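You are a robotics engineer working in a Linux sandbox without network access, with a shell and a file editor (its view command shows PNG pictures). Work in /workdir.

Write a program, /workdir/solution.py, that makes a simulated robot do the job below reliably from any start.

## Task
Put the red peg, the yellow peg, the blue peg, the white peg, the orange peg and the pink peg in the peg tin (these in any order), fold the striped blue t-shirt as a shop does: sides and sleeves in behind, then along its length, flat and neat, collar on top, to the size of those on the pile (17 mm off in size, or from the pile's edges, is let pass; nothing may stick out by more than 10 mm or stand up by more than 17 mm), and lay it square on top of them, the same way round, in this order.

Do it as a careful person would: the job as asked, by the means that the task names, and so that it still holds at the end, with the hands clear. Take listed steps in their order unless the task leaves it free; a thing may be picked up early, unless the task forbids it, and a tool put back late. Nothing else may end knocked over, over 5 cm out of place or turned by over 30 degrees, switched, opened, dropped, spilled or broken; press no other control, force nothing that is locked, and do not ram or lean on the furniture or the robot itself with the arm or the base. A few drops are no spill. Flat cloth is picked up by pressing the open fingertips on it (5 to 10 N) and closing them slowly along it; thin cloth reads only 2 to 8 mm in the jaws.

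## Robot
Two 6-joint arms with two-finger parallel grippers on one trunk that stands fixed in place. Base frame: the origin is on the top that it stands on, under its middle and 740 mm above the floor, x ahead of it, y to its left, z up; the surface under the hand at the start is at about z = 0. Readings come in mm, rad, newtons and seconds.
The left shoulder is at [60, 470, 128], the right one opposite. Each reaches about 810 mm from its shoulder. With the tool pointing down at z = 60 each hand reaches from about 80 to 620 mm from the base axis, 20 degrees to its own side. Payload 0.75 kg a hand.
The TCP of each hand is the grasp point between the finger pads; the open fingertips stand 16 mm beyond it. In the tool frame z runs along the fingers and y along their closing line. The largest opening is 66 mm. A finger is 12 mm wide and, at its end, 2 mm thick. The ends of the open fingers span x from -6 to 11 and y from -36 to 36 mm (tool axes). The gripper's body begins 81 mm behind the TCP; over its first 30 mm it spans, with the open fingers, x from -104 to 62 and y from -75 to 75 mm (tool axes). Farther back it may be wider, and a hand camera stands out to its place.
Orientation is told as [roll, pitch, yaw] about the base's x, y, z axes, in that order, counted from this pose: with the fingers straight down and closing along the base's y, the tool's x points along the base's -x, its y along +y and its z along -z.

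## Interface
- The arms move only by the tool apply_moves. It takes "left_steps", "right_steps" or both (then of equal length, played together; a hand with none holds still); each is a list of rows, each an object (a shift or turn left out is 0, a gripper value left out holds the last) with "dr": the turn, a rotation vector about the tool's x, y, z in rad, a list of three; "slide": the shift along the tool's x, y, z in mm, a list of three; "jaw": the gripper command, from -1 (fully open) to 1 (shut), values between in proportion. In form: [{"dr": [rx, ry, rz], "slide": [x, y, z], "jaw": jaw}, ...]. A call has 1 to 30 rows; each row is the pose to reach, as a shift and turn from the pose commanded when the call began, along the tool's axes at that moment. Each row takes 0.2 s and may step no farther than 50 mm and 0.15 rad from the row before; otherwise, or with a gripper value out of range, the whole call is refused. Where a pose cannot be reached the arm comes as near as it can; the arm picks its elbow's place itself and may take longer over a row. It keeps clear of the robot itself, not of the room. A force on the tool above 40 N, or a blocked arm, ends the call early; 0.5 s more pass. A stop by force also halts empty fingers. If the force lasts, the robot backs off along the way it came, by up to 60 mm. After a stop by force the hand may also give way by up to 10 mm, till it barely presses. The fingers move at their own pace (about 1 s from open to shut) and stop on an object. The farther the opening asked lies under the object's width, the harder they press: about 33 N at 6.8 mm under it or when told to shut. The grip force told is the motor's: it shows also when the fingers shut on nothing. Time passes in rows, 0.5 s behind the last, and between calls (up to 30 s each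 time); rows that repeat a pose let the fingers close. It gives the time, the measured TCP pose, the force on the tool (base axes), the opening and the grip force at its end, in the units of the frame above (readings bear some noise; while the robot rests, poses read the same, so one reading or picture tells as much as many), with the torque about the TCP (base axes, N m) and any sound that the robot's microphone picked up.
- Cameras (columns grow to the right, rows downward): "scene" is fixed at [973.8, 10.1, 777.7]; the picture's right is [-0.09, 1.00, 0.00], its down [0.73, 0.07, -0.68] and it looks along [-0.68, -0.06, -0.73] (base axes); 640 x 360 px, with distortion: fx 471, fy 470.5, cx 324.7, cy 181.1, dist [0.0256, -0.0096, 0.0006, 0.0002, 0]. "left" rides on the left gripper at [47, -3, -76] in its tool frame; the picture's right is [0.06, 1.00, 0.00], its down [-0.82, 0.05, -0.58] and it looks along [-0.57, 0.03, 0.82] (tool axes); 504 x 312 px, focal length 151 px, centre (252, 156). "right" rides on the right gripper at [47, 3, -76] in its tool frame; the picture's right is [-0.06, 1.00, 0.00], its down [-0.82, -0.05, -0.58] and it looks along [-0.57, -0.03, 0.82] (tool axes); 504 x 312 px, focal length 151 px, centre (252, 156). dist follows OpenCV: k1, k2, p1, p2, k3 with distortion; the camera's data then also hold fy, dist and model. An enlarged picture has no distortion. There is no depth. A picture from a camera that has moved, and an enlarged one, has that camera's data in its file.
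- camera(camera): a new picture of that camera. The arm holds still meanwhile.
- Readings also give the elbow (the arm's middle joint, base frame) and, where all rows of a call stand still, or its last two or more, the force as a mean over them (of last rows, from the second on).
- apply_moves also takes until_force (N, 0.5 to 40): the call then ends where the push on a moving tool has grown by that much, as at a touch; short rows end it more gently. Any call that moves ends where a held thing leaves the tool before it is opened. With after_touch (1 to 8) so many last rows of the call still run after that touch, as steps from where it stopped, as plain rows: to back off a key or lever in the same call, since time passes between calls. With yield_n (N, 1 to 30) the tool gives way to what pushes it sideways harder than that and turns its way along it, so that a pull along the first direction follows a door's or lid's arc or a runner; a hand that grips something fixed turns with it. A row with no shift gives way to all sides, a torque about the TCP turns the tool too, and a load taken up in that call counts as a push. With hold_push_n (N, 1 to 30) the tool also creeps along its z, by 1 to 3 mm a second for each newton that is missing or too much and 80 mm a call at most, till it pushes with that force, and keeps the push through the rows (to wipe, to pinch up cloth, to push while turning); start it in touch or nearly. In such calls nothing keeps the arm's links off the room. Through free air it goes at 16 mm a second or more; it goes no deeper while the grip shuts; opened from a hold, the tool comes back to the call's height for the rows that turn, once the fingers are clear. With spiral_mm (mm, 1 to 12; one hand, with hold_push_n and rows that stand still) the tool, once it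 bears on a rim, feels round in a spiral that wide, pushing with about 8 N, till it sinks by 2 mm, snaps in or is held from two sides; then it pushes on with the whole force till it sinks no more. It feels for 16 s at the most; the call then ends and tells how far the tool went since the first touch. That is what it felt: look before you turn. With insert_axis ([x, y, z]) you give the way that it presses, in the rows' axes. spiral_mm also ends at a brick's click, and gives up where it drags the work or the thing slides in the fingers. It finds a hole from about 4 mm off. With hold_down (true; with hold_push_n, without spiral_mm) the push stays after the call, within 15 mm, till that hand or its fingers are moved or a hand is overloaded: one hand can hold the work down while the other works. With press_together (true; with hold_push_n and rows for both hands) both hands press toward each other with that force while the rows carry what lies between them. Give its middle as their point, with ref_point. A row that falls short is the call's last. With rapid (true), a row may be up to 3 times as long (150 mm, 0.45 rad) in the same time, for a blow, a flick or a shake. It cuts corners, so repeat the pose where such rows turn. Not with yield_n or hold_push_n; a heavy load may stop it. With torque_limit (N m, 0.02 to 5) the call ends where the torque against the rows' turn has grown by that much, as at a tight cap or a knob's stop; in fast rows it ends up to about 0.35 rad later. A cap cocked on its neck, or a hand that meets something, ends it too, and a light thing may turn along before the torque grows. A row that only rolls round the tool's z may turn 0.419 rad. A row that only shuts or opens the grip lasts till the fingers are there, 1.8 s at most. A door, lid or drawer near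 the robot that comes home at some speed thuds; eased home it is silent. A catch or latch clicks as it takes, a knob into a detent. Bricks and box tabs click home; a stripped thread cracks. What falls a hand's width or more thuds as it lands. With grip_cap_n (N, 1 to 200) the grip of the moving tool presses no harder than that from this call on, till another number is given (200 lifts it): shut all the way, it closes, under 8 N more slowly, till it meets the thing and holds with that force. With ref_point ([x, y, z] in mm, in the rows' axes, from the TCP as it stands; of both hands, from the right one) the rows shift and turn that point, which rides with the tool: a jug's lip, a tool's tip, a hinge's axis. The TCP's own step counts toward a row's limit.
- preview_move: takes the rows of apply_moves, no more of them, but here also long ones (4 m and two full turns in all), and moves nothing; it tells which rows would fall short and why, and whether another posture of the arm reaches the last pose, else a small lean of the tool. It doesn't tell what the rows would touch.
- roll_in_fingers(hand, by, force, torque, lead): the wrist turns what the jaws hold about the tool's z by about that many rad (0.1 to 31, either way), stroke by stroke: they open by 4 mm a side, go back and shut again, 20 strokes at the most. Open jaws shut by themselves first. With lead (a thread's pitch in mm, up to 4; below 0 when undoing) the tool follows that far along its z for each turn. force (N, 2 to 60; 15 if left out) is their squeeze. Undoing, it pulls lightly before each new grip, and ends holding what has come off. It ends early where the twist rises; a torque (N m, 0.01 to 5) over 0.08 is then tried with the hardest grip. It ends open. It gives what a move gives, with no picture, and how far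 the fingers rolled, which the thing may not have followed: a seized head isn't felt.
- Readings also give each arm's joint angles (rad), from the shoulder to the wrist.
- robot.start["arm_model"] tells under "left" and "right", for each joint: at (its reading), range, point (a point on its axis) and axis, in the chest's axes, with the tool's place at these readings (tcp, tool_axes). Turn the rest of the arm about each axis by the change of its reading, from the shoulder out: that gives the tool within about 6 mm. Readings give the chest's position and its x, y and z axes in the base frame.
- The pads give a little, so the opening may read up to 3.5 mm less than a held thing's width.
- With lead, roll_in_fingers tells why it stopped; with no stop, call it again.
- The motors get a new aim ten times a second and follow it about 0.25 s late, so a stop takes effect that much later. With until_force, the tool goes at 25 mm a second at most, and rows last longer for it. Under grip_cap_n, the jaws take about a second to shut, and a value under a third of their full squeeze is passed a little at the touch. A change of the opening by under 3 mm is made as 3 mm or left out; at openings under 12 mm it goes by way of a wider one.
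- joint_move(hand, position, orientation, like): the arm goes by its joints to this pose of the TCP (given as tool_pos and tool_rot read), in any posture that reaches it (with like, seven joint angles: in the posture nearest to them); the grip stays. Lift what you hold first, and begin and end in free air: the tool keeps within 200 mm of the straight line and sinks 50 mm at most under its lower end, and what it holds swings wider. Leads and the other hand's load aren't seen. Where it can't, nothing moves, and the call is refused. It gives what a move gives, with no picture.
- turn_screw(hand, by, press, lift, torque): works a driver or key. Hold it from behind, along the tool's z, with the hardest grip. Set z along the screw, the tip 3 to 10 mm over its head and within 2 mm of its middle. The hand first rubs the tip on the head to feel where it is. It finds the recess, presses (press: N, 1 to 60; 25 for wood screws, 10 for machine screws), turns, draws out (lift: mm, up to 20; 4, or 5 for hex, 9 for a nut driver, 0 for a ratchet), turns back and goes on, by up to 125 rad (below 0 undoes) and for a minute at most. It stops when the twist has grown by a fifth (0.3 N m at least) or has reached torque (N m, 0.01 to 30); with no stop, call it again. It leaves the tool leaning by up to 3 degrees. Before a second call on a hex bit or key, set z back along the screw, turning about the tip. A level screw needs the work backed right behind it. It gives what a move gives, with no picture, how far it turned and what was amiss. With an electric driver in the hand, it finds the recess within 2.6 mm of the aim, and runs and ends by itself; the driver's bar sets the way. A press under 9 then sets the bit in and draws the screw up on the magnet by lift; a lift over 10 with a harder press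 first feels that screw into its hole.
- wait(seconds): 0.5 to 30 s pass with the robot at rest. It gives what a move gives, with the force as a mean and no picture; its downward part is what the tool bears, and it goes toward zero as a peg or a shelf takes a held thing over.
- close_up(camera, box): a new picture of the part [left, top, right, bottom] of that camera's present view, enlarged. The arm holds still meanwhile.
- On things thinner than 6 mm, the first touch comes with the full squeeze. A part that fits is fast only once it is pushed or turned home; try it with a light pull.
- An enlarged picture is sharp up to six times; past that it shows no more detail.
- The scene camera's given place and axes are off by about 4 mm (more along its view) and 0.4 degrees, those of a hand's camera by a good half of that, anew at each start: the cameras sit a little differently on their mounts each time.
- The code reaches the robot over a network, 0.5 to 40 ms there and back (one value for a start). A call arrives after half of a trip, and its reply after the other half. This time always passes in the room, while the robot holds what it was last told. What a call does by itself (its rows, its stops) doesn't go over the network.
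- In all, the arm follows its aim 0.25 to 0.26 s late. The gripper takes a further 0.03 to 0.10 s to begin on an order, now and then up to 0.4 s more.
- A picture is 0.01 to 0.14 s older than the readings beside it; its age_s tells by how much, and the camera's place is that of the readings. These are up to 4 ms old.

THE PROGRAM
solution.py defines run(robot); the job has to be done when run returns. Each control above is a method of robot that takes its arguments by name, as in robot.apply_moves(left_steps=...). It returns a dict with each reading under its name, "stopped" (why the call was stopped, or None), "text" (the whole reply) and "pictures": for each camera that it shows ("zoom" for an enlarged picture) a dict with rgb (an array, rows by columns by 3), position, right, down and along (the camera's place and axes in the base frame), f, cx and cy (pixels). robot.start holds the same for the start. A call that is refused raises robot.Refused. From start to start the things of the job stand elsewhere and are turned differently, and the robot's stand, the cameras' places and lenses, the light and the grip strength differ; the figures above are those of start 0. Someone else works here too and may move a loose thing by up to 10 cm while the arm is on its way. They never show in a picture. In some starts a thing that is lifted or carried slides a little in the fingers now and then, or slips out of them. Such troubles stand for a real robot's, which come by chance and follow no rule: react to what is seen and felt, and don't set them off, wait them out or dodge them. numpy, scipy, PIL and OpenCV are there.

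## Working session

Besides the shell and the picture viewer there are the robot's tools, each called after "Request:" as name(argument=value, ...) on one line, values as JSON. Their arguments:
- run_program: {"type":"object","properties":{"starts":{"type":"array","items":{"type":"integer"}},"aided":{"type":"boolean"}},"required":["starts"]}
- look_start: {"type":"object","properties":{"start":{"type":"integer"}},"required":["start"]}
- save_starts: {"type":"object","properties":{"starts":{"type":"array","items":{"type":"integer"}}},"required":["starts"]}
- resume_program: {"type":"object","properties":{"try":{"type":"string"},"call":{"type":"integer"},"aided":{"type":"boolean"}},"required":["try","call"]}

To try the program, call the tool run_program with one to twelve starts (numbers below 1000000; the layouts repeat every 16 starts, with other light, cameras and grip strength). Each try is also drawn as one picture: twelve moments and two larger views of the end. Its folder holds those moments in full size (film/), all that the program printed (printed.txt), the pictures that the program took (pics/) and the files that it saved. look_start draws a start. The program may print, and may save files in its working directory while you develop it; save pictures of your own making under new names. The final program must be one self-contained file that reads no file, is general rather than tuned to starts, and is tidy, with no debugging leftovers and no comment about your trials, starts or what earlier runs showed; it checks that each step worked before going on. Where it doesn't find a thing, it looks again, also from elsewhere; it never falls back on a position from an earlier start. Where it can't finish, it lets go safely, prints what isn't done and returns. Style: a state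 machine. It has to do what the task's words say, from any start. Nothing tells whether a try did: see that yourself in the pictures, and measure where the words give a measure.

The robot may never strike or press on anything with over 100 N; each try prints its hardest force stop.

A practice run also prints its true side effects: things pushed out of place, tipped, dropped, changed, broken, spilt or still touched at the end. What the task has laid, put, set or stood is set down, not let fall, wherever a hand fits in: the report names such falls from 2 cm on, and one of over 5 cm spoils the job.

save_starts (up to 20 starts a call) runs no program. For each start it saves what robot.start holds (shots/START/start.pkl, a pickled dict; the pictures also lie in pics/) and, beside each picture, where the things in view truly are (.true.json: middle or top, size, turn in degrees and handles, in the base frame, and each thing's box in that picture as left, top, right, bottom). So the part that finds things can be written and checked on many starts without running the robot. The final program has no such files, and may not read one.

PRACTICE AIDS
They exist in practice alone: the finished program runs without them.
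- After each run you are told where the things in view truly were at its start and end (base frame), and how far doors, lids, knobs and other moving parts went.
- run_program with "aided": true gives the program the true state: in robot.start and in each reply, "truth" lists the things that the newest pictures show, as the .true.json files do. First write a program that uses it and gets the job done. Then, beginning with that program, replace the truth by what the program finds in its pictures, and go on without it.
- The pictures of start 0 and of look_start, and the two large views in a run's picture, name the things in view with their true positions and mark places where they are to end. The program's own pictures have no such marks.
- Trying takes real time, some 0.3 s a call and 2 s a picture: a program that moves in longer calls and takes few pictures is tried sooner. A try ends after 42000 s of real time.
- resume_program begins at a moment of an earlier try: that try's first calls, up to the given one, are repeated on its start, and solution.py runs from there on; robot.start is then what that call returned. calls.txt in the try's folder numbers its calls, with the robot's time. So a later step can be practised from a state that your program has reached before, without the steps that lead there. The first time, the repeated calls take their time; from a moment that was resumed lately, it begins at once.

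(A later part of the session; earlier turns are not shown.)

```bash
cd /workdir/dev; cat parts/80_job.py; cat spy.py; cat ../solution.py
```

```text
# ---------------------------------------------------------------- the job

TABLE = Frame((0.0, 0.0), 0.0)
PEG_AREA = ((90.0, 760.0), (-510.0, 160.0))
PEG_LOOKOUTS = ((470, -330), (450, -150), (260, -230), (400, 0), (250, -60))
SHIRT_LOOKOUTS = ((380, 200), (380, 0), (380, 400))
PILE_LOOKOUTS = ((400, 570), (440, 440), (320, 660), (300, 300))
TOLERANCE = 17.0


class Job:
    """Each state does one step, checks it and gives the next state."""

    def __init__(self, robot):
        self.rig = Rig(robot)
        self.right, self.left = self.rig.arms["right"], self.rig.arms["left"]
        self.shirt = self.tin = self.strip = self.pile = self.home = None
        self.colour, self.grasp, self.loaded = None, None, False
        self.lying, self.stowed, self.ruled_out = {}, set(), []
        self.put_back = {}      # where the hands set down what they hold if a step fails
        self.to_do = ["put the pegs in the tin", "fold the shirt's sides in", "lay the folded shirt square on the pile"]

    def run(self):
        # After a trouble: how often the state may fail, where to take it up again, and where to go on without it.
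        remedies = {
            self.find_shirt: (3, self.find_shirt, None),
            self.check_tin: (3, self.check_tin, None),
            self.find_pegs: (2, self.check_tin, self.fold_sides),
            self.pick_peg: (10, self.find_pegs, self.fold_sides),
            self.stow_peg: (8, self.check_tin, self.fold_sides),
            self.fold_sides: (3, self.fold_sides, None),
            self.check_strip: (2, self.check_strip, None),
            self.fetch_pile: (3, self.fetch_pile, self.return_pile),
            self.fold_onto_pile: (3, self.check_strip, self.return_pile),
            self.check_packet: (2, self.check_packet, self.return_pile),
            self.return_pile: (3, self.return_pile, None)}
        state, failures = self.find_shirt, Counter()
        while state is not None:
            try:
                state = state()
            except (Trouble, self.rig.robot.Refused) as trouble:
                print(f"{state.__name__}: {trouble}")
                self.make_safe()
                failures[state] += 1
                allowed, again, without = remedies[state]
                state = again if failures[state] < allowed else without
        self.make_safe()
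        print("Not done: " + "; ".join(self.to_do) if self.to_do else "Done.")

    def make_safe(self):
        """Sets down what the hands hold, opens them and lifts them clear."""
        rig, held, self.put_back = self.rig, self.put_back, {}
        moves = [lambda: rig.go({side: [at_height(rig.goal(side), max(rig.goal(side).p[2], CARRY_HEIGHT)),
                                        at_height(pose, CARRY_HEIGHT), raised(pose, 4)] for side, pose in held.items()}),
                 lambda: rig.play({side: [Step(rig.goal(side), 42.0)] for side in held})] if held else []
        moves.append(lambda: rig.go({side: [at_height(rig.goal(side), max(rig.goal(side).p[2], 150.0))] for side in rig.arms}))
        for move in moves:
            try:
                move()
            except (Trouble, rig.robot.Refused) as trouble:
                print(f"make_safe: {trouble}")

    def done(self, task):
        self.to_do = [other for other in self.to_do if not other.startswith(task)]

    def park(self, *sides):
        for side in sides:
            self.rig.travel(side, PARKED[side])

    def look_down(self, side, target, height, yaw):
        self.rig.travel(side, viewpoint(self.rig.arms[side], target, height, yaw))
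        return self.rig.look(side)

    # ------------------------------------------------------------ bearings

    def shirt_views(self):
        yield self.rig.picture("scene")
        for target in SHIRT_LOOKOUTS:
            yield self.look_down("left", at(target, 0), 400, -90)

    def find_shirt(self):
        """Finds the open shirt, and uses its print to learn the errors of both arms."""
        self.park("left", "right")
        shirt = next(filter(None, map(locate_open_shirt, self.shirt_views())), None)
        if shirt is None:
            raise Trouble("the open shirt was not found")
        sightings = []
        for side in self.rig.arms:
            sightings += sight_shirt(self.rig, side, shirt)
            self.park(side)
        self.shirt, misfits = calibrate(self.rig, sightings, shirt)
        good = Counter(sighting.side for sighting, misfit in zip(sightings, misfits) if misfit < 30)
        if min(good[side] for side in self.rig.arms) < 3:
            raise Trouble("the hands' pictures of the shirt do not agree")
        return self.find_pegs

    # ------------------------------------------------------------ pegs

    def peg_views(self):
        """Pictures of the right hand's part of the table, each taken only when it is asked for."""
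        self.park("right")
        whole = self.rig.picture("scene")
        corners = whole.project([[x, y, 0] for x in PEG_AREA[0] for y in (-460.0, 30.0)])
        box = np.r_[np.maximum(corners.min(0), 0), np.minimum(corners.max(0), whole.rgb.shape[1::-1])]
        if (box[2:] - box[:2] > 40).all():
            yield self.rig.picture("scene", box)
        yield whole
        for target in PEG_LOOKOUTS:
            yield self.look_down("right", at(target, 0), 330, 80)

    def in_tin(self, peg):
        return self.tin is not None and (np.abs(self.tin.local(peg.origin)) < (90, 70)).all()

    def tin_in(self, view):
        return facing_like(find_tin(Plan(view, Sheet(TABLE, *PEG_AREA, 2.0, 30.0))), self.tin.yaw if self.tin else 0.0)

    def check_tin(self):
        """Looks into the tin: where it stands and which pegs are in it."""
        guess = self.tin or next(filter(None, map(self.tin_in, self.peg_views())), None)
        view = guess and self.look_down("right", guess.point(0, 0, 20), 260, outward(self.right, guess, 90).yaw)
        self.tin = view and self.tin_in(view)
        if self.tin is None:
            raise Trouble("the tin was not found")
        plan = Plan(view, Sheet(self.tin, (-76, 76), (-56, 56), 1.0, 22.0))
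        self.stowed = {colour for colour in PEGS if plan.blobs(plan.where(colour), 70, np.inf, 5.0, 3.0)}
        if len(self.stowed) < len(PEGS):
            return self.pick_peg if self.lying else self.find_pegs
        self.done("put the pegs")
        return self.fold_sides

    def find_pegs(self):
        self.lying, missing = {}, set(PEGS) - self.stowed
        for view in self.peg_views():
            self.tin = self.tin or self.tin_in(view)
            plan = Plan(view, Sheet(TABLE, *PEG_AREA, 1.5, 9.0))
            for colour in missing - set(self.lying):
                peg = find_peg(plan, colour, self.shirt, self.ruled_out)
                if peg is not None and not self.in_tin(peg):
                    self.lying[colour] = peg
            if len(self.lying) == len(missing):
                break
        if not self.lying:
            raise Trouble("seen neither in the tin nor on the table: " + ", ".join(sorted(missing)))
        return self.pick_peg if self.stowed else self.check_tin

    def pick_peg(self):
        rig = self.rig
        self.colour = min(self.lying, key=lambda colour: np.linalg.norm(self.lying[colour].origin - self.right.shoulder))
        peg = self.lying.pop(self.colour)
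        for _ in range(4):
            guess, hover = peg, over(plan_grasp(self.right, peg), 80)
            rig.travel("right", raised(hover, 40))
            rig.go({"right": [Step(hover, 42.0), hover]})
            peg = find_peg(Plan(rig.look("right"), around(guess.origin, 160, 1.0, 9.0)), self.colour, self.shirt)
            if peg is None or self.in_tin(peg):
                self.ruled_out.append(guess.origin)
                raise Trouble(f"the {self.colour} peg is not where it was seen")
            if np.linalg.norm(peg.origin - guess.origin) < 30 and abs(wrap(peg.yaw - guess.yaw, 180)) < 20:
                break
        self.grasp = plan_grasp(self.right, peg)
        come_down(rig, "right", self.grasp.pose, 28)
        rig.play({"right": [Step(self.grasp.pose, 0.0)]})
        rig.go({"right": [raised(self.grasp.pose, 12), at_height(self.grasp.pose, CARRY_HEIGHT)]}, pace=25)
        if not holds_peg(rig, "right"):
            raise Trouble(f"the {self.colour} peg was not caught")
        self.put_back = {"right": self.grasp.pose}
        return self.stow_peg

    def sight_tin(self):
        """Looks at the tin from just over it, and from higher up if it has gone from there."""
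        for height in (125.0, 200.0, 125.0, 260.0, 125.0):
            way = outward(self.right, self.tin, 90)
            self.rig.go({"right": [Pose(way.point(-8, 0, height), attitude(way.yaw))] * 3}, pace=40)
            view = self.rig.look("right")
            tin = self.tin_in(view)
            if tin is not None:
                self.tin = tin
                if np.linalg.norm(tin.origin - way.origin) < 35 and height < 150:
                    return view
        raise Trouble("the tin is not where it was seen")

    def stow_peg(self):
        rig = self.rig
        offset = held_offset(rig, "right", self.sight_tin(), self.grasp, self.colour)
        pose = set_down_pose(self.right, self.tin, SLOTS[len(self.stowed)], self.grasp, offset)
        rig.go({"right": [at_height(pose, CARRY_HEIGHT)]})
        come_down(rig, "right", pose, 65 - pose.p[2], until_force=16.0)
        if not holds_peg(rig, "right"):
            raise Trouble(f"the {self.colour} peg was lost on the way")
        if rig.pose("right").p[2] > pose.p[2] + 24:
            raise Trouble(f"the {self.colour} peg met something on its way into the tin")
        self.put_back = {}
        let_go(rig, ["right"], 28.0, 120 - pose.p[2])
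        self.stowed.add(self.colour)
        return self.pick_peg if self.lying else self.check_tin

    # ------------------------------------------------------------ the shirt

    def fold_sides(self):
        rig = self.rig
        self.park("right")
        views = (self.look_down("left", self.shirt.point(u, 0), 330, self.shirt.yaw - 90) for u in (-225, -300, -150))
        shirt = next(filter(None, map(locate_open_shirt, views)), None)
        if shirt is None:
            raise Trouble("the shirt does not lie open")
        if np.linalg.norm(shirt.origin - self.shirt.origin) > 10 or abs(wrap(shirt.yaw - self.shirt.yaw)) > 2:
            self.shirt = shirt
        poses = {side: pinch_pose(rig.arms[side], self.shirt.point(u, 6 - STRIP_WIDTHS[side] / 2, 3), self.shirt.yaw)
                 for side, u in SIDE_GRIPS.items()}
        for side, pose in poses.items():
            rig.travel(side, raised(pose, 120))
        self.put_back = poses
        pinch(rig, poses, 40.0)
        if not holds_cloth(rig):
            raise Trouble("a hand did not catch the cloth")
        tin_edge = max(self.tin.point(*corner)[1] for corner in TIN)
        place = Frame((545.0, max(40.0, tin_edge + 110)), -1.0)
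        lay_strip(rig, poses, place)
        self.put_back = {}
        let_go(rig, poses, 40.0)
        self.strip = Strip(place, 0.0, 0.0)
        return self.check_strip

    def check_strip(self):
        rig, place = self.rig, self.strip.frame
        rig.go({side: [viewpoint(rig.arms[side], place.point(-220, 30 * sign, 9), 290, -90 * sign, 18)] * 2
                for side, sign in (("left", 1), ("right", -1))}, pace=45)
        self.strip = measure_strip([rig.look(side) for side in rig.arms], place)
        if abs(self.strip.width - PILE_WIDTH) > 30:
            raise Trouble(f"the shirt is {self.strip.width:.0f} mm wide with its sides in")
        self.done("fold the shirt's sides")
        return self.fetch_pile

    def sight_pile(self):
        """Looks for the pile where it should be, then round about."""
        find, level = (find_loaded_pile, 54.0) if self.loaded else (find_pile, 33.0)
        for target in ([self.pile.origin] if self.pile else []) + list(PILE_LOOKOUTS):
            yaw = self.pile.yaw if self.pile else self.shirt.yaw
            for _ in range(2):
                view = self.look_down("left", at(target, 40), 390, yaw - 90)
                pile = find(Plan(view, around(target, 300, 2.0, level)), yaw)
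                if pile is None:
                    break
                self.pile = pile
                if np.linalg.norm(pile.origin - at(target, 0)) < 45 and abs(pile.yaw - yaw) < 20:
                    return
                target, yaw = pile.origin, pile.yaw
        raise Trouble("the pile was not found")

    def slide_pile(self, goal, slack, kerb):
        """Pushes the pile to a goal, with a look after each stroke."""
        for _ in range(5):
            strokes = plan_strokes(self.pile, goal, slack, kerb, self.loaded)
            if not strokes:
                break
            self.pile = push_pile(self.rig, self.pile, strokes[0])
            self.sight_pile()
        if np.linalg.norm(self.pile.origin - goal.origin) > 35 or abs(wrap(self.pile.yaw - goal.yaw)) > 16:
            raise Trouble("the pile did not come to its place")

    def fetch_pile(self):
        self.sight_pile()
        if self.home is None:
            self.home = self.pile
            self.to_do.append("put the pile back in its place")
        edge = self.strip.frame.point(MIDDLE_GRIP, self.strip.width / 2)[1]
        self.slide_pile(Frame((280.0, edge + 105), 0.0), (12, 12, 5), edge - 2)
        return self.fold_onto_pile

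    def fold_onto_pile(self):
        rig, grip = self.rig, self.strip.width / 2 - EDGE_MARGIN
        poses = middle_poses(self.strip.frame, MIDDLE_GRIP, grip, 6)
        rig.travel("left", raised(poses["left"], 150))
        self.put_back = poses
        pinch(rig, poses, 50.0)
        if not holds_cloth(rig):
            raise Trouble("a hand did not catch the cloth")
        lay_on_pile(rig, self.strip.frame, grip, self.pile)
        self.put_back, self.loaded = {}, True
        return self.check_packet

    def check_packet(self):
        self.rig.travel("right", Pose(np.array([330.0, -100.0, 200.0]), attitude(60, 20)))
        over_edges = measure_packet(self.look_down("left", self.pile.point(0, 0, 60), 370, self.pile.yaw - 90), self.pile)
        if max(np.abs(over_edges).max(), np.abs(over_edges.reshape(2, 2).sum(1)).max()) > TOLERANCE:
            raise Trouble(f"the shirt reaches {np.round(over_edges).tolist()} mm beyond the pile's edges")
        self.done("lay the folded shirt")
        return self.return_pile

    def return_pile(self):
        if self.home is not None:
            self.slide_pile(self.home, (12, 12, 6), -np.inf)
            self.done("put the pile back")
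        return None


def run(robot):
    Job(robot).run()
"""the real job, with logging and extra pictures"""
from harness import *
import core,functools
def tap(name,show=repr):
    f=getattr(core,name)
    def g(*a,**k):
        r=f(*a,**k); log('   ',name,show(r)); return r
    setattr(core,name,g)
def after(name,fn):
    f=getattr(core,name)
    def g(*a,**k):
        r=f(*a,**k); fn(*a); return r
    setattr(core,name,g)
def taps():
    for n in ('find_peg','find_tin','find_pile','find_loaded_pile','locate_open_shirt'): tap(n,F)
    tap('held_offset'); tap('measure_packet',str); tap('measure_strip',lambda s:f'{F(s.frame)} {s.length} {s.width}'); tap('calibrate',lambda r:f'{F(r[0])} {np.array(r[1])}')
    tap('plan_strokes',lambda p:[(s.way,round(s.length),round(np.degrees(s.curvature*s.length))) for s in p]); tap('push_pile',F)
    after('come_down',lambda rig,side,*a:state(rig,'    down',[side])); after('pinch',lambda rig,*a:state(rig,'    shut')); after('lay_strip',lambda rig,*a:state(rig,'    laid'))
    after('follow',lambda rig,*a:state(rig,'    foll'))
    core.print=lambda *a:(log('PRINT',*a),print(*a))
def inspect(job,name,side=False):
    rig,pile=job.rig,job.pile
    rig.travel('left',viewpoint(job.left,pile.point(0,0,60),370,pile.yaw-90))
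    pickle.dump((zoomed(rig,'left',pile,150,130,60),pile),open(name+'.top','wb')); snap(rig,pile.point(0,0,50),190,name)
    if side:
        rig.go({'right':[Pose(pile.point(0,-250,150),attitude(pile.yaw+90,50)),Pose(pile.point(0,-250,85),attitude(pile.yaw+90,68))]},pace=45)
        pickle.dump((rig.look('right',(152,70,352,190)),pile),open(name+'.side','wb')); rig.go({'right':[Pose(pile.point(0,-280,170),attitude(pile.yaw+80,40))]},pace=45)
def spied(robot,hooks={}):
    taps(); job=Job(robot); job.rig.cam=robot.start['pictures']['scene']; record(job.rig)
    for name in ('find_shirt','check_tin','find_pegs','pick_peg','stow_peg','fold_sides','check_strip','fetch_pile','fold_onto_pile','check_packet','return_pile'):
        def wrap_(name,f):
            @functools.wraps(f)
            def g():
                log(name,job.rig.reply['clock'],f'rt={time.time()-T0:.0f}')
                if name in ('fold_sides','fetch_pile','fold_onto_pile','check_packet','return_pile'):
                    pickle.dump((job.rig.arms,job.rig.cam,{k:v for k,v in vars(job).items() if not callable(v) and k not in('rig','left','right')}),open(f'{name}.pkl','wb'))
                if name in hooks: hooks[name](job)
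                return f()
            return g
        setattr(job,name,wrap_(name,getattr(job,name)))
    return job
def restored(robot,fn,hooks={}):
    job=spied(robot,hooks); job.rig.arms,job.rig.cam,d=pickle.load(open(fn,'rb')); vars(job).update(d); job.right,job.left=job.rig.arms['right'],job.rig.arms['left']; return job
import sys; sys.path.insert(0,'/workdir/dev')
from spy import *
def pat(job):
    rig,pile=job.rig,job.pile; inspect(job,'packet',True)
    P=[Pose(pile.point(u,v,62),attitude(pile.yaw)) for u,v in((95,-45),(95,45))]
    rig.travel('left',raised(P[0],90))
    for p in P: rig.go({'left':[Step(raised(p,45),66),p,Step(p,None,10),Step(p,None,10),raised(p,45)]},pace=15)
    inspect(job,'patted',True)
@guarded
def run(robot):
    k=[0,1,2,5,9,10,13,15].index(number())
    w,core.EDGE_MARGIN,l0,l1=[(176,38,(38,22),(62,38)),(174,30,(34,20),(65,42)),(178,45,(42,25),(58,36)),(172,38,(44,26),(60,38))][k%4]
    core.STRIP_WIDTHS.update(right=w,left=w+2); core.PINCH_LEANS,core.HANG_LEANS=np.array(l0,float),np.array(l1,float)
    job=spied(robot,{'return_pile':lambda job:job.loaded and not os.path.exists('packet.top') and pat(job)}); job.run(); alltruth(job.rig,'end')
```

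```bash
cd /workdir/dev; cat parts/30_view.py parts/40_shirt.py parts/45_things.py parts/50_survey.py
```

```text
# ---------------------------------------------------------------- pictures

class View:
    """A picture, its camera and the part of it that the fingers leave free."""

    def __init__(self, picture, free=None):
        self.picture, self.free = picture, free
        self.rgb = np.ascontiguousarray(picture["rgb"])
        self.position = np.array(picture["position"], float)
        self.axes = np.stack([picture["right"], picture["down"], picture["along"]], 1).astype(float)
        self.focal = np.array([picture["f"], picture.get("fy", picture["f"])], float)
        self.centre = np.array([picture["cx"], picture["cy"]], float) - 0.5
        self.dist = picture.get("dist")

    def placed(self, position, axes):
        view = View(self.picture, self.free)
        view.position, view.axes = position, axes
        return view

    def project(self, points):
        local = (np.asarray(points, float) - self.position) @ self.axes
        depth = np.maximum(local[..., 2], 1e-3)
        x, y = np.clip(local[..., 0] / depth, -3, 3), np.clip(local[..., 1] / depth, -3, 3)
        if self.dist is not None:
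            k1, k2, p1, p2, k3 = self.dist[:5]
            r2 = np.minimum(x * x + y * y, 2.0)
            gain = 1 + r2 * (k1 + r2 * (k2 + r2 * k3))
            x, y = (x * gain + 2 * p1 * x * y + p2 * (r2 + 2 * x * x),
                    y * gain + 2 * p2 * x * y + p1 * (r2 + 2 * y * y))
        pixels = np.stack([x, y], -1) * self.focal + self.centre
        return np.where(local[..., 2:] > 5, pixels, -99.0)

    def sample(self, image, points):
        """An image's values at these points in space, and where they are seen."""
        pixels = self.project(points).astype(np.float32)
        free = np.ones(image.shape[:2], np.float32) if self.free is None else self.free
        warp = lambda source: cv2.remap(source, pixels[..., 0], pixels[..., 1], cv2.INTER_LINEAR)
        return warp(image), warp(free) > 0.99


def past_fingers(opening):
    """The part of a hand's picture that the fingers leave free."""
    free = np.ones((312, 504), np.float32)
    finger = np.array([[206, 116], [207, 145], [160, 312], [0, 312], [0, 147], [70, 140], [130, 139]])
    finger[:, 0] += (np.array([0.7, 0.7, 1.7, 0, 0, 0.7, 0.7]) * (FULL_OPENING - opening)).astype(int)
    cv2.fillPoly(free, [finger], 0.0)
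    cv2.fillPoly(free, [np.c_[504 - finger[:, 0], finger[:, 1]]], 0.0)
    return cv2.erode(free, np.ones((7, 7), np.uint8))


def blue_and_wood(rgb):
    """How far each pixel is blue cloth, and how far wood; white is neither."""
    rgb = rgb.astype(np.float32)
    chroma = (rgb[..., 2] - rgb[..., 0]) / (rgb.sum(2) + 30)
    return np.dstack([np.clip((chroma - 0.02) / 0.14, 0, 1), np.clip((-chroma - 0.05) / 0.05, 0, 1)])


class Sheet:
    """A grid of points on a level plane: rows go along a frame's u, columns along its v."""

    def __init__(self, frame, u_range, v_range, step, z):
        self.frame, self.step, self.corner = frame, step, np.array([u_range[0], v_range[0]], float)
        self.u, self.v = np.meshgrid(np.arange(*u_range, step), np.arange(*v_range, step), indexing="ij")
        self.points = frame.origin + self.u[..., None] * frame.u + self.v[..., None] * frame.v + z * UP

    def draw(self, outline):
        """The share of each cell that a polygon, given in the frame, covers."""
        fine = np.zeros((4 * self.u.shape[0], 4 * self.u.shape[1]), np.uint8)
        cells = ((np.asarray(outline, float) - self.corner) / self.step * 4 + 1.5)[:, ::-1]
        cv2.fillPoly(fine, [np.round(cells * 16).astype(np.int32)], 255, shift=4)
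        return cv2.resize(fine, self.u.shape[::-1], interpolation=cv2.INTER_AREA).astype(np.float32) / 255


def register(view, sheet, pattern, usable):
    """The camera pose from which a picture fits a pattern on the table, and how sure that is."""
    image, start = blue_and_wood(view.rgb), view
    for blur in (24, 24, 18, 18, 12, 12, 12, 6, 6, 6, 3, 3, 3, 2, 2, 2):
        seen, known = view.sample(image, sheet.points)
        rays = sheet.points - view.position
        distance = np.linalg.norm(rays, axis=2)
        steepness = -rays[..., 2] / distance
        known = (known & usable & (steepness > 0.3)).astype(np.float32)
        smooth = lambda a: cv2.GaussianBlur(a, (0, 0), blur / sheet.step)
        cover = smooth(known)[..., None] + 1e-6
        a, b = smooth(seen * known[..., None]) / cover, smooth(pattern * known[..., None]) / cover
        du, dv = np.gradient((a + b) / (2 * sheet.step), axis=(0, 1))
        used = (known > 0) & (cover[..., 0] > 0.7) & ((du ** 2 + dv ** 2).sum(2) > 1e-6)
        if used.sum() < 300:
            return None
        ray = rays[used]
        slope = du[used][..., None] * sheet.frame.u + dv[used][..., None] * sheet.frame.v
        slope[..., 2] = -np.einsum("nck,nk->nc", slope, ray) / ray[:, 2:]
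        jacobian = np.concatenate([slope, np.cross(ray[:, None], slope)], 2).reshape(-1, 6)
        misfit = (a - b)[used]
        weight = (steepness[used] * 250 / np.maximum(distance[used], 200))[:, None] ** 2
        weight = (weight / (1 + (misfit / 0.25) ** 2)).ravel()
        information = jacobian.T @ (jacobian * weight[:, None])
        prior = np.diag([15.0 ** -2] * 3 + [0.08 ** -2] * 3) * 0.04 * (blur / sheet.step) ** 2
        moved = np.r_[view.position - start.position, turn_between(start.axes, view.axes)]
        change = np.linalg.solve(information + prior, jacobian.T @ (misfit.ravel() * weight) - prior @ moved)
        view = view.placed(view.position + change[:3], turn(change[3:]) @ view.axes)
    return view, information, float(np.sqrt(np.mean(misfit ** 2)))


# ---------------------------------------------------------------- the open shirt

# The shirt's frame: the origin is in the middle of the hem, u runs from the collar to the hem.
HALF_OUTLINE = np.array([[0, 166.5], [-260, 167.5], [-261.5, 170], [-249, 204], [-337, 259], [-341, 259.5],
                         [-346, 255], [-403, 157], [-436, 71], [-441, 64], [-450, 54.5], [-441, 39],
                         [-436.5, 20], [-435, 0]])
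OUTLINE = np.vstack([HALF_OUTLINE, HALF_OUTLINE[-2::-1] * [1, -1]])
STRIPES, STRIPE_WIDTH, STRIPE_REACH = -141.5 - 28.1 * np.arange(7), 14.7, 131.5
CLOTH_TOP = 2.5


def shirt_pattern(frame, step=2.0):
    """A sheet round the open shirt, what blue_and_wood gives on it, and the part worth comparing."""
    sheet = Sheet(frame, (-490, 40), (-300, 300), step, CLOTH_TOP)
    cloth = sheet.draw(OUTLINE)
    half = np.array([[-1, -1], [-1, 1], [1, 1], [1, -1]]) * [STRIPE_WIDTH / 2, STRIPE_REACH]
    white = sum(sheet.draw(half + [u, 0]) for u in STRIPES)
    near = cv2.dilate(cloth, np.ones((int(50 / step),) * 2, np.uint8)) > 0.5
    return sheet, np.dstack([cloth - white, 1 - cloth]), near


def find_open_shirt(view):
    """The frame of the open shirt in a picture and how well it fits (0 to 1), by trying all turns."""
    table = Sheet(Frame((0, 0), 0), (-200, 1000), (-700, 1000), 5.0, CLOTH_TOP)
    image, known = view.sample(blue_and_wood(view.rgb), table.points)
    image = (image[..., 0] - image[..., 1]) * known

    def match(yaw):
        sheet = Sheet(Frame((0, 0), 0), (-360, 360), (-360, 360), table.step, 0)
        spin = turn(np.radians(yaw) * UP)[:2, :2].T
        cloth = sheet.draw((OUTLINE + [225, 0]) @ spin)
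        half = np.array([[-1, -1], [-1, 1], [1, 1], [1, -1]]) * [STRIPE_WIDTH / 2, STRIPE_REACH]
        white = sum(sheet.draw((half + [u + 225, 0]) @ spin) for u in STRIPES)
        rim = cv2.dilate(cloth, np.ones((13, 13), np.uint8)) - cloth
        mask = cloth - 1.5 * white - rim
        _, score, _, (column, row) = cv2.minMaxLoc(cv2.matchTemplate(image, mask, cv2.TM_CCORR))
        middle = table.corner - sheet.corner + table.step * np.array([row, column])
        return score / (cloth - white + rim).sum(), yaw, tuple(middle)

    yaw = max(match(yaw) for yaw in np.arange(-180.0, 180.0, 6.0))[1]
    score, yaw, middle = max(match(yaw + d) for d in np.arange(-4.0, 4.1, 1.0))
    return Frame(middle, yaw).moved(225), score


def frame_seen_from(frame, view, fitted):
    """Where a frame lies if a camera stands as in view, given that it fits the frame from fitted."""
    points = []
    for point in (frame.point(-225 + u, v, CLOTH_TOP) for u in (-150, 150) for v in (-120, 120)):
        ray = view.axes @ fitted.axes.T @ (point - fitted.position)
        points.append(view.position + ray * (CLOTH_TOP - view.position[2]) / ray[2])
    along = points[2] + points[3] - points[0] - points[1]
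    across = points[1] + points[3] - points[0] - points[2]
    return Frame(np.mean(points, 0), bearing(along + np.cross(across, UP))).moved(225)


def locate_open_shirt(view):
    """The frame of the open shirt, or None if the picture does not show it so."""
    frame, score = find_open_shirt(view)
    fit = register(view, *shirt_pattern(frame)) if score > 0.35 else None
    return frame_seen_from(frame, view, fit[0]) if fit is not None and fit[2] < 0.3 else None


Sighting = namedtuple("Sighting", "side read told fitted information")


def calibrate(rig, sightings, shirt):
    """Fits both arms' errors and the shirt's place to the sightings; gives the shirt and the misfits."""
    spread = np.r_[np.tile(np.r_[np.radians([1.2, 0.6, 0.9, 3.0, 1.6, 1.6]), [2.5] * 3,
                                 [2.0] * 3, np.radians([0.3] * 3)], 2), 7.0, 7.0, np.radians(0.6)]
    floor = np.diag([0.7 ** 2] * 3 + [np.radians(0.12) ** 2] * 3)
    middle, x = shirt.point(-225, 0), np.zeros(len(spread))
    for _ in range(5):
        normal, gradient, misfits = np.diag(spread ** -2), -x / spread ** 2, []
        spin = turn(x[32] * UP)
        for s in sightings:
            arm, block = rig.arms[s.side], 15 * list(rig.arms).index(s.side)
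            position = middle + spin @ (s.fitted.position - middle) + at(x[30:], 0)
            expected = arm.camera(s.read, s.told)
            error = np.r_[position - expected.position, turn_between(expected.axes, spin @ s.fitted.axes)]
            jacobian = np.zeros((6, len(x)))
            jacobian[:, block:block + 6] = arm.jacobian(s.read, s.told.position)
            jacobian[:3, block + 6:block + 9] = np.eye(3)
            jacobian[:3, block + 9:block + 12] = jacobian[3:, block + 12:block + 15] = s.read.R
            jacobian[:2, 30:32] = -np.eye(2)
            jacobian[:, 32] = -np.r_[np.cross(UP, position - middle), UP]
            weight = np.linalg.inv(floor + 4.0 * np.linalg.inv(s.information))
            misfits.append(float(error @ weight @ error))
            weight /= 1 + misfits[-1] / 60
            normal += jacobian.T @ weight @ jacobian
            gradient += jacobian.T @ weight @ error
        x += np.linalg.solve(normal, gradient)
        for arm, values in zip(rig.arms.values(), (x[:15].copy(), x[15:30].copy())):
            arm.offsets, arm.shift, arm.mount = values[:6], values[6:9], values[9:]
    return Frame(middle[:2] + x[30:32], shirt.yaw + np.degrees(x[32])).moved(225), misfits


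# ---------------------------------------------------------------- pegs, tin and pile

def tints(view):
    """Each pixel's lightness, redness and blueness, as logs of ratios to those of the table."""
    logs = np.log(view.rgb.astype(np.float32) + 8)
    image = np.dstack([logs.max(2), logs[..., 0] - logs[..., 1], logs[..., 2] - logs[..., 1]])
    light, red, blue = np.moveaxis(image, 2, 0)
    wood = (light > 4.7) & (red > -0.02) & (red < 0.4) & (blue < -0.15) & (blue > -0.7)
    if wood.sum() < 200:
        raise Trouble("a picture shows none of the table")
    return image - np.median(image[wood], 0)


COLOURS = {
    "red": lambda light, red, blue: (red > 0.42) & (blue > -0.12) & (blue < 0.42),
    "yellow": lambda light, red, blue: (blue < -0.2 - 2.2 * red) & (blue < -0.1) & (abs(red + 0.03) < 0.16) & (light > -1.2),
    "blue": lambda light, red, blue: (blue > 0.5) & (red < -0.23) & (light > -1.3),
    "white": lambda light, red, blue: (blue > 0.17) & (blue < 0.45) & (red < -0.06) & (light > -0.7),
    "orange": lambda light, red, blue: (red > 0.19) & (blue < np.minimum(-0.02, 0.45 - 1.5 * red)) & (light > -1.0),
    "pink": lambda light, red, blue: (red > 0.02) & (blue > 0.25 + 0.3 * red) & (light > -1.0),
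    "green": lambda light, red, blue: (red < -0.23) & (blue < 0.12) & (light > -2.0),
    "cream": lambda light, red, blue: (blue > 0.13) & (blue < 0.45) & (red < -0.04) & (light > -0.55),
    "cloth": lambda light, red, blue: (blue > 0.3) & (red < -0.12) & (light > -1.6),
    "wood": lambda light, red, blue: (abs(blue + 2.2 * red) < 0.22) & (blue > -0.3) & (blue < 0.15) & (light > -0.9),
    "dark": lambda light, red, blue: light < -1.1,
}
PEGS = ("red", "yellow", "blue", "white", "orange", "pink")


def prism(quarter, heights):
    return np.array([[su * u, sv * v, z] for u, v in quarter for su in (-1, 1) for sv in (-1, 1) for z in heights], float)


# A peg's and the tin's u runs along their length; the pile's from the collar to the fold.
PEG = prism([(40, 8)], (1, 16))
TIN = prism([(85, 55), (82, 62), (75, 65)], (1, 50))
PILE = np.array([[u, side * v, 33.0] for side in (-1, 1)
                 for u, v in ((-110, 50), (-94, 86), (-86, 91), (0, 90), (95, 86), (107, 80), (110, 68))])
PILE_LENGTH, PILE_WIDTH, PILE_TOP = 229.0, 189.0, 42.0


class Plan:
    """What a view shows on a sheet, sorted by colour."""

    def __init__(self, view, sheet):
        image, known = view.sample(tints(view), sheet.points)
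        self.view, self.sheet, self.known = view, sheet, known
        self.tints = np.moveaxis(image, 2, 0)

    def where(self, colour):
        return COLOURS[colour](*self.tints) & self.known

    def disc(self, width):
        return cv2.getStructuringElement(cv2.MORPH_ELLIPSE, (int(width / self.sheet.step) | 1,) * 2)

    def grown(self, mask, by):
        return cv2.dilate(mask.astype(np.uint8), self.disc(2 * by + 1)) > 0

    def blobs(self, mask, least, most, bridge, speck):
        """The mask's patches with an area in these bounds, gaps bridged and specks dropped."""
        mask = cv2.morphologyEx(mask.astype(np.uint8), cv2.MORPH_CLOSE, self.disc(bridge))
        _, labels, stats, _ = cv2.connectedComponentsWithStats(cv2.morphologyEx(mask, cv2.MORPH_OPEN, self.disc(speck)))
        areas = stats[:, cv2.CC_STAT_AREA] * self.sheet.step ** 2
        return [labels == i for i in np.flatnonzero((areas > least) & (areas < most)) if i > 0]

    def fit(self, blob, solid, yaws, hidden):
        """The misfit and the frame of the solid whose silhouette bounds a blob best."""
        eye, level = self.view.position, self.sheet.points[0, 0, 2]
        rim = blob & self.grown(~blob, self.sheet.step)
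        points = self.sheet.points[rim]
        ways = np.array([heading(angle) for angle in range(0, 360, 10)])
        seen = ~self.grown(hidden, 3.0)[rim][np.argmax(points @ ways.T, 0)]
        if seen.sum() < 14:
            return np.inf, None
        ways = ways[seen]
        reach = (points @ ways.T).max(0) + self.sheet.step / 2

        def misfits(x):
            rays = at(x, 0) + solid @ turn(np.radians(x[2]) * UP).T - eye
            return ((eye + rays * (level - eye[2]) / rays[:, 2:]) @ ways.T).max(0) - reach

        best = min((least_squares(misfits, [*points.mean(0)[:2], yaw], loss="cauchy", f_scale=3.0, max_nfev=25)
                    for yaw in yaws), key=lambda result: result.cost)
        return float(np.mean(np.abs(best.fun))), Frame(best.x, best.x[2])


def around(point, reach, step, z):
    return Sheet(Frame(point, 0), (-reach, reach), (-reach, reach), step, z)


def facing_like(frame, yaw):
    """The frame, turned by half a turn if that brings it nearer to a bearing."""
    return frame and Frame(frame.origin, yaw + wrap(frame.yaw - yaw, 180.0))


def find_peg(plan, colour, shirt, ruled_out=()):
    """The frame of the peg of this colour on the table, or None."""
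    cloth = plan.grown(plan.sheet.draw(plan.sheet.frame.local([shirt.point(*p) for p in OUTLINE])) > 0, 6.0)
    tin = plan.grown(sum(plan.blobs(plan.where("green"), 300, np.inf, 3.0, 5.0), np.zeros(cloth.shape)), 10.0)
    hidden = ~plan.known | (cloth & (colour in ("blue", "white"))) | (tin & (colour == "yellow"))
    own, wood = plan.where(colour) & ~hidden, plan.where("wood")
    shaded = plan.grown(own, 7.0) & ~(wood | cloth | tin | hidden)
    found = [(7.0, None)]
    for blob in plan.blobs(own | shaded, 450, 5000, 9.0, 5.0):
        ring = plan.grown(blob, 22.0) & ~plan.grown(blob, 6.0) & plan.known & ~(cloth | tin)
        share = own[blob].mean()
        if share > 0.2 and (ring.sum() == 0 or wood[ring].mean() > 0.58):
            misfit, peg = plan.fit(blob, PEG, (0, 45, 90, 135), hidden)
            if peg is not None and all(np.linalg.norm(peg.origin - place) > 12 for place in ruled_out):
                found.append((misfit + 3.0 * (1 - share), peg))
    return min(found, key=lambda fit: fit[0])[1]


def find_tin(plan):
    green = plan.where("green")
    hidden = plan.grown(~plan.known, 6.0) | (plan.where("dark") & ~plan.grown(green, 1.0))
    blobs = plan.blobs(green, 1500, 70000, 9.0, 9.0)
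    if not blobs:
        return None
    largest = max(blobs, key=np.sum)
    whole = sum(blob for blob in blobs if (plan.grown(blob, 40.0) & largest).any()) > 0
    misfit, tin = plan.fit(whole, TIN, (0, 45, 90, 135), hidden)
    return tin if misfit < 6.0 else None


def find_pile(plan, yaw):
    """The frame of the pile with its cream shirt on top, turned about as given, or None."""
    hidden = ~plan.known | plan.where("dark")
    fits = [plan.fit(blob, PILE, (yaw - 40, yaw, yaw + 40), hidden)
            for blob in plan.blobs(plan.where("cream"), 15000, 50000, 7.0, 19.0)]
    return facing_like(min(fits + [(5.0, None)], key=lambda fit: fit[0])[1], yaw)


def find_loaded_pile(plan, yaw):
    """The same with the striped shirt on top, whose stripes tell how it is turned."""
    stripes = plan.where("cream")
    du, dv = np.gradient(cv2.GaussianBlur(stripes.astype(np.float32), (0, 0), 2.0))
    for blob in plan.blobs(plan.where("cloth") | stripes, 25000, 70000, 9.0, 19.0):
        across = np.angle(np.sum((du + 1j * dv)[~plan.grown(~blob, 15.0)] ** 2), True) / 2
        frame = facing_like(plan.sheet.frame.moved(yaw=across), yaw)
        spots = frame.local(plan.sheet.points[blob])
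        if (np.abs(np.ptp(spots, axis=0) - (PILE_LENGTH, PILE_WIDTH)) < 60).all():
            return frame.moved(*(spots.min(0) + spots.max(0)) / 2)
    return None


# ---------------------------------------------------------------- finding the bearings

PARKED = {"left": Pose(np.array([300.0, 560.0, 230.0]), attitude(0)),
          "right": Pose(np.array([300.0, -500.0, 230.0]), attitude(0))}
LENS = np.array([47.0, 0.0, -92.0])      # a hand's camera, from its fingertips


def viewpoint(arm, target, height, yaw, lean=0.0):
    """The pose that shows a target in the free part of the hand's picture, from this far above it."""
    R = attitude(yaw, lean)
    for _ in range(8):
        gaze = R @ [-0.16, 0.0, 1.0]
        pose = Pose(target + gaze * height / gaze[2] - R @ LENS, R)
        R = blend(pose, arm.within_reach(pose), 0.5).R
    return pose


def sight_shirt(rig, side, shirt):
    """Takes pictures of the open shirt from several poses of one hand and registers them."""
    arm, pattern, sightings = rig.arms[side], shirt_pattern(shirt), []
    near = 40.0 if side == "left" else -80.0
    for u, v, z, spin, lean in ((-240, near, 200, 0, 0), (-290, near, 150, 75, 0), (-180, near, 130, 30, 25),
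                                (-160, near, 170, -40, 0), (-250, near, 130, -90, 0), (-300, near, 110, -30, 20)):
        target = shirt.point(u, v)
        toward = bearing(target - arm.shoulder)
        for angle in np.arange(lean, 50.0, 3.0):
            R = attitude(toward + spin, angle, toward)
            gaze = R @ [-0.2, 0.0, 1.0]
            pose = Pose(target + gaze * z / gaze[2], R)
            if arm.stretch(pose) < MOST_STRETCH - 10:
                break
        try:
            rig.jump(side, pose)
        except rig.robot.Refused:
            continue
        told = rig.picture(side)
        fit = register(told, *pattern)
        if fit is not None and fit[2] < 0.3:
            sightings.append(Sighting(side, rig.read(side), told, fit[0], fit[1]))
    return sightings
```

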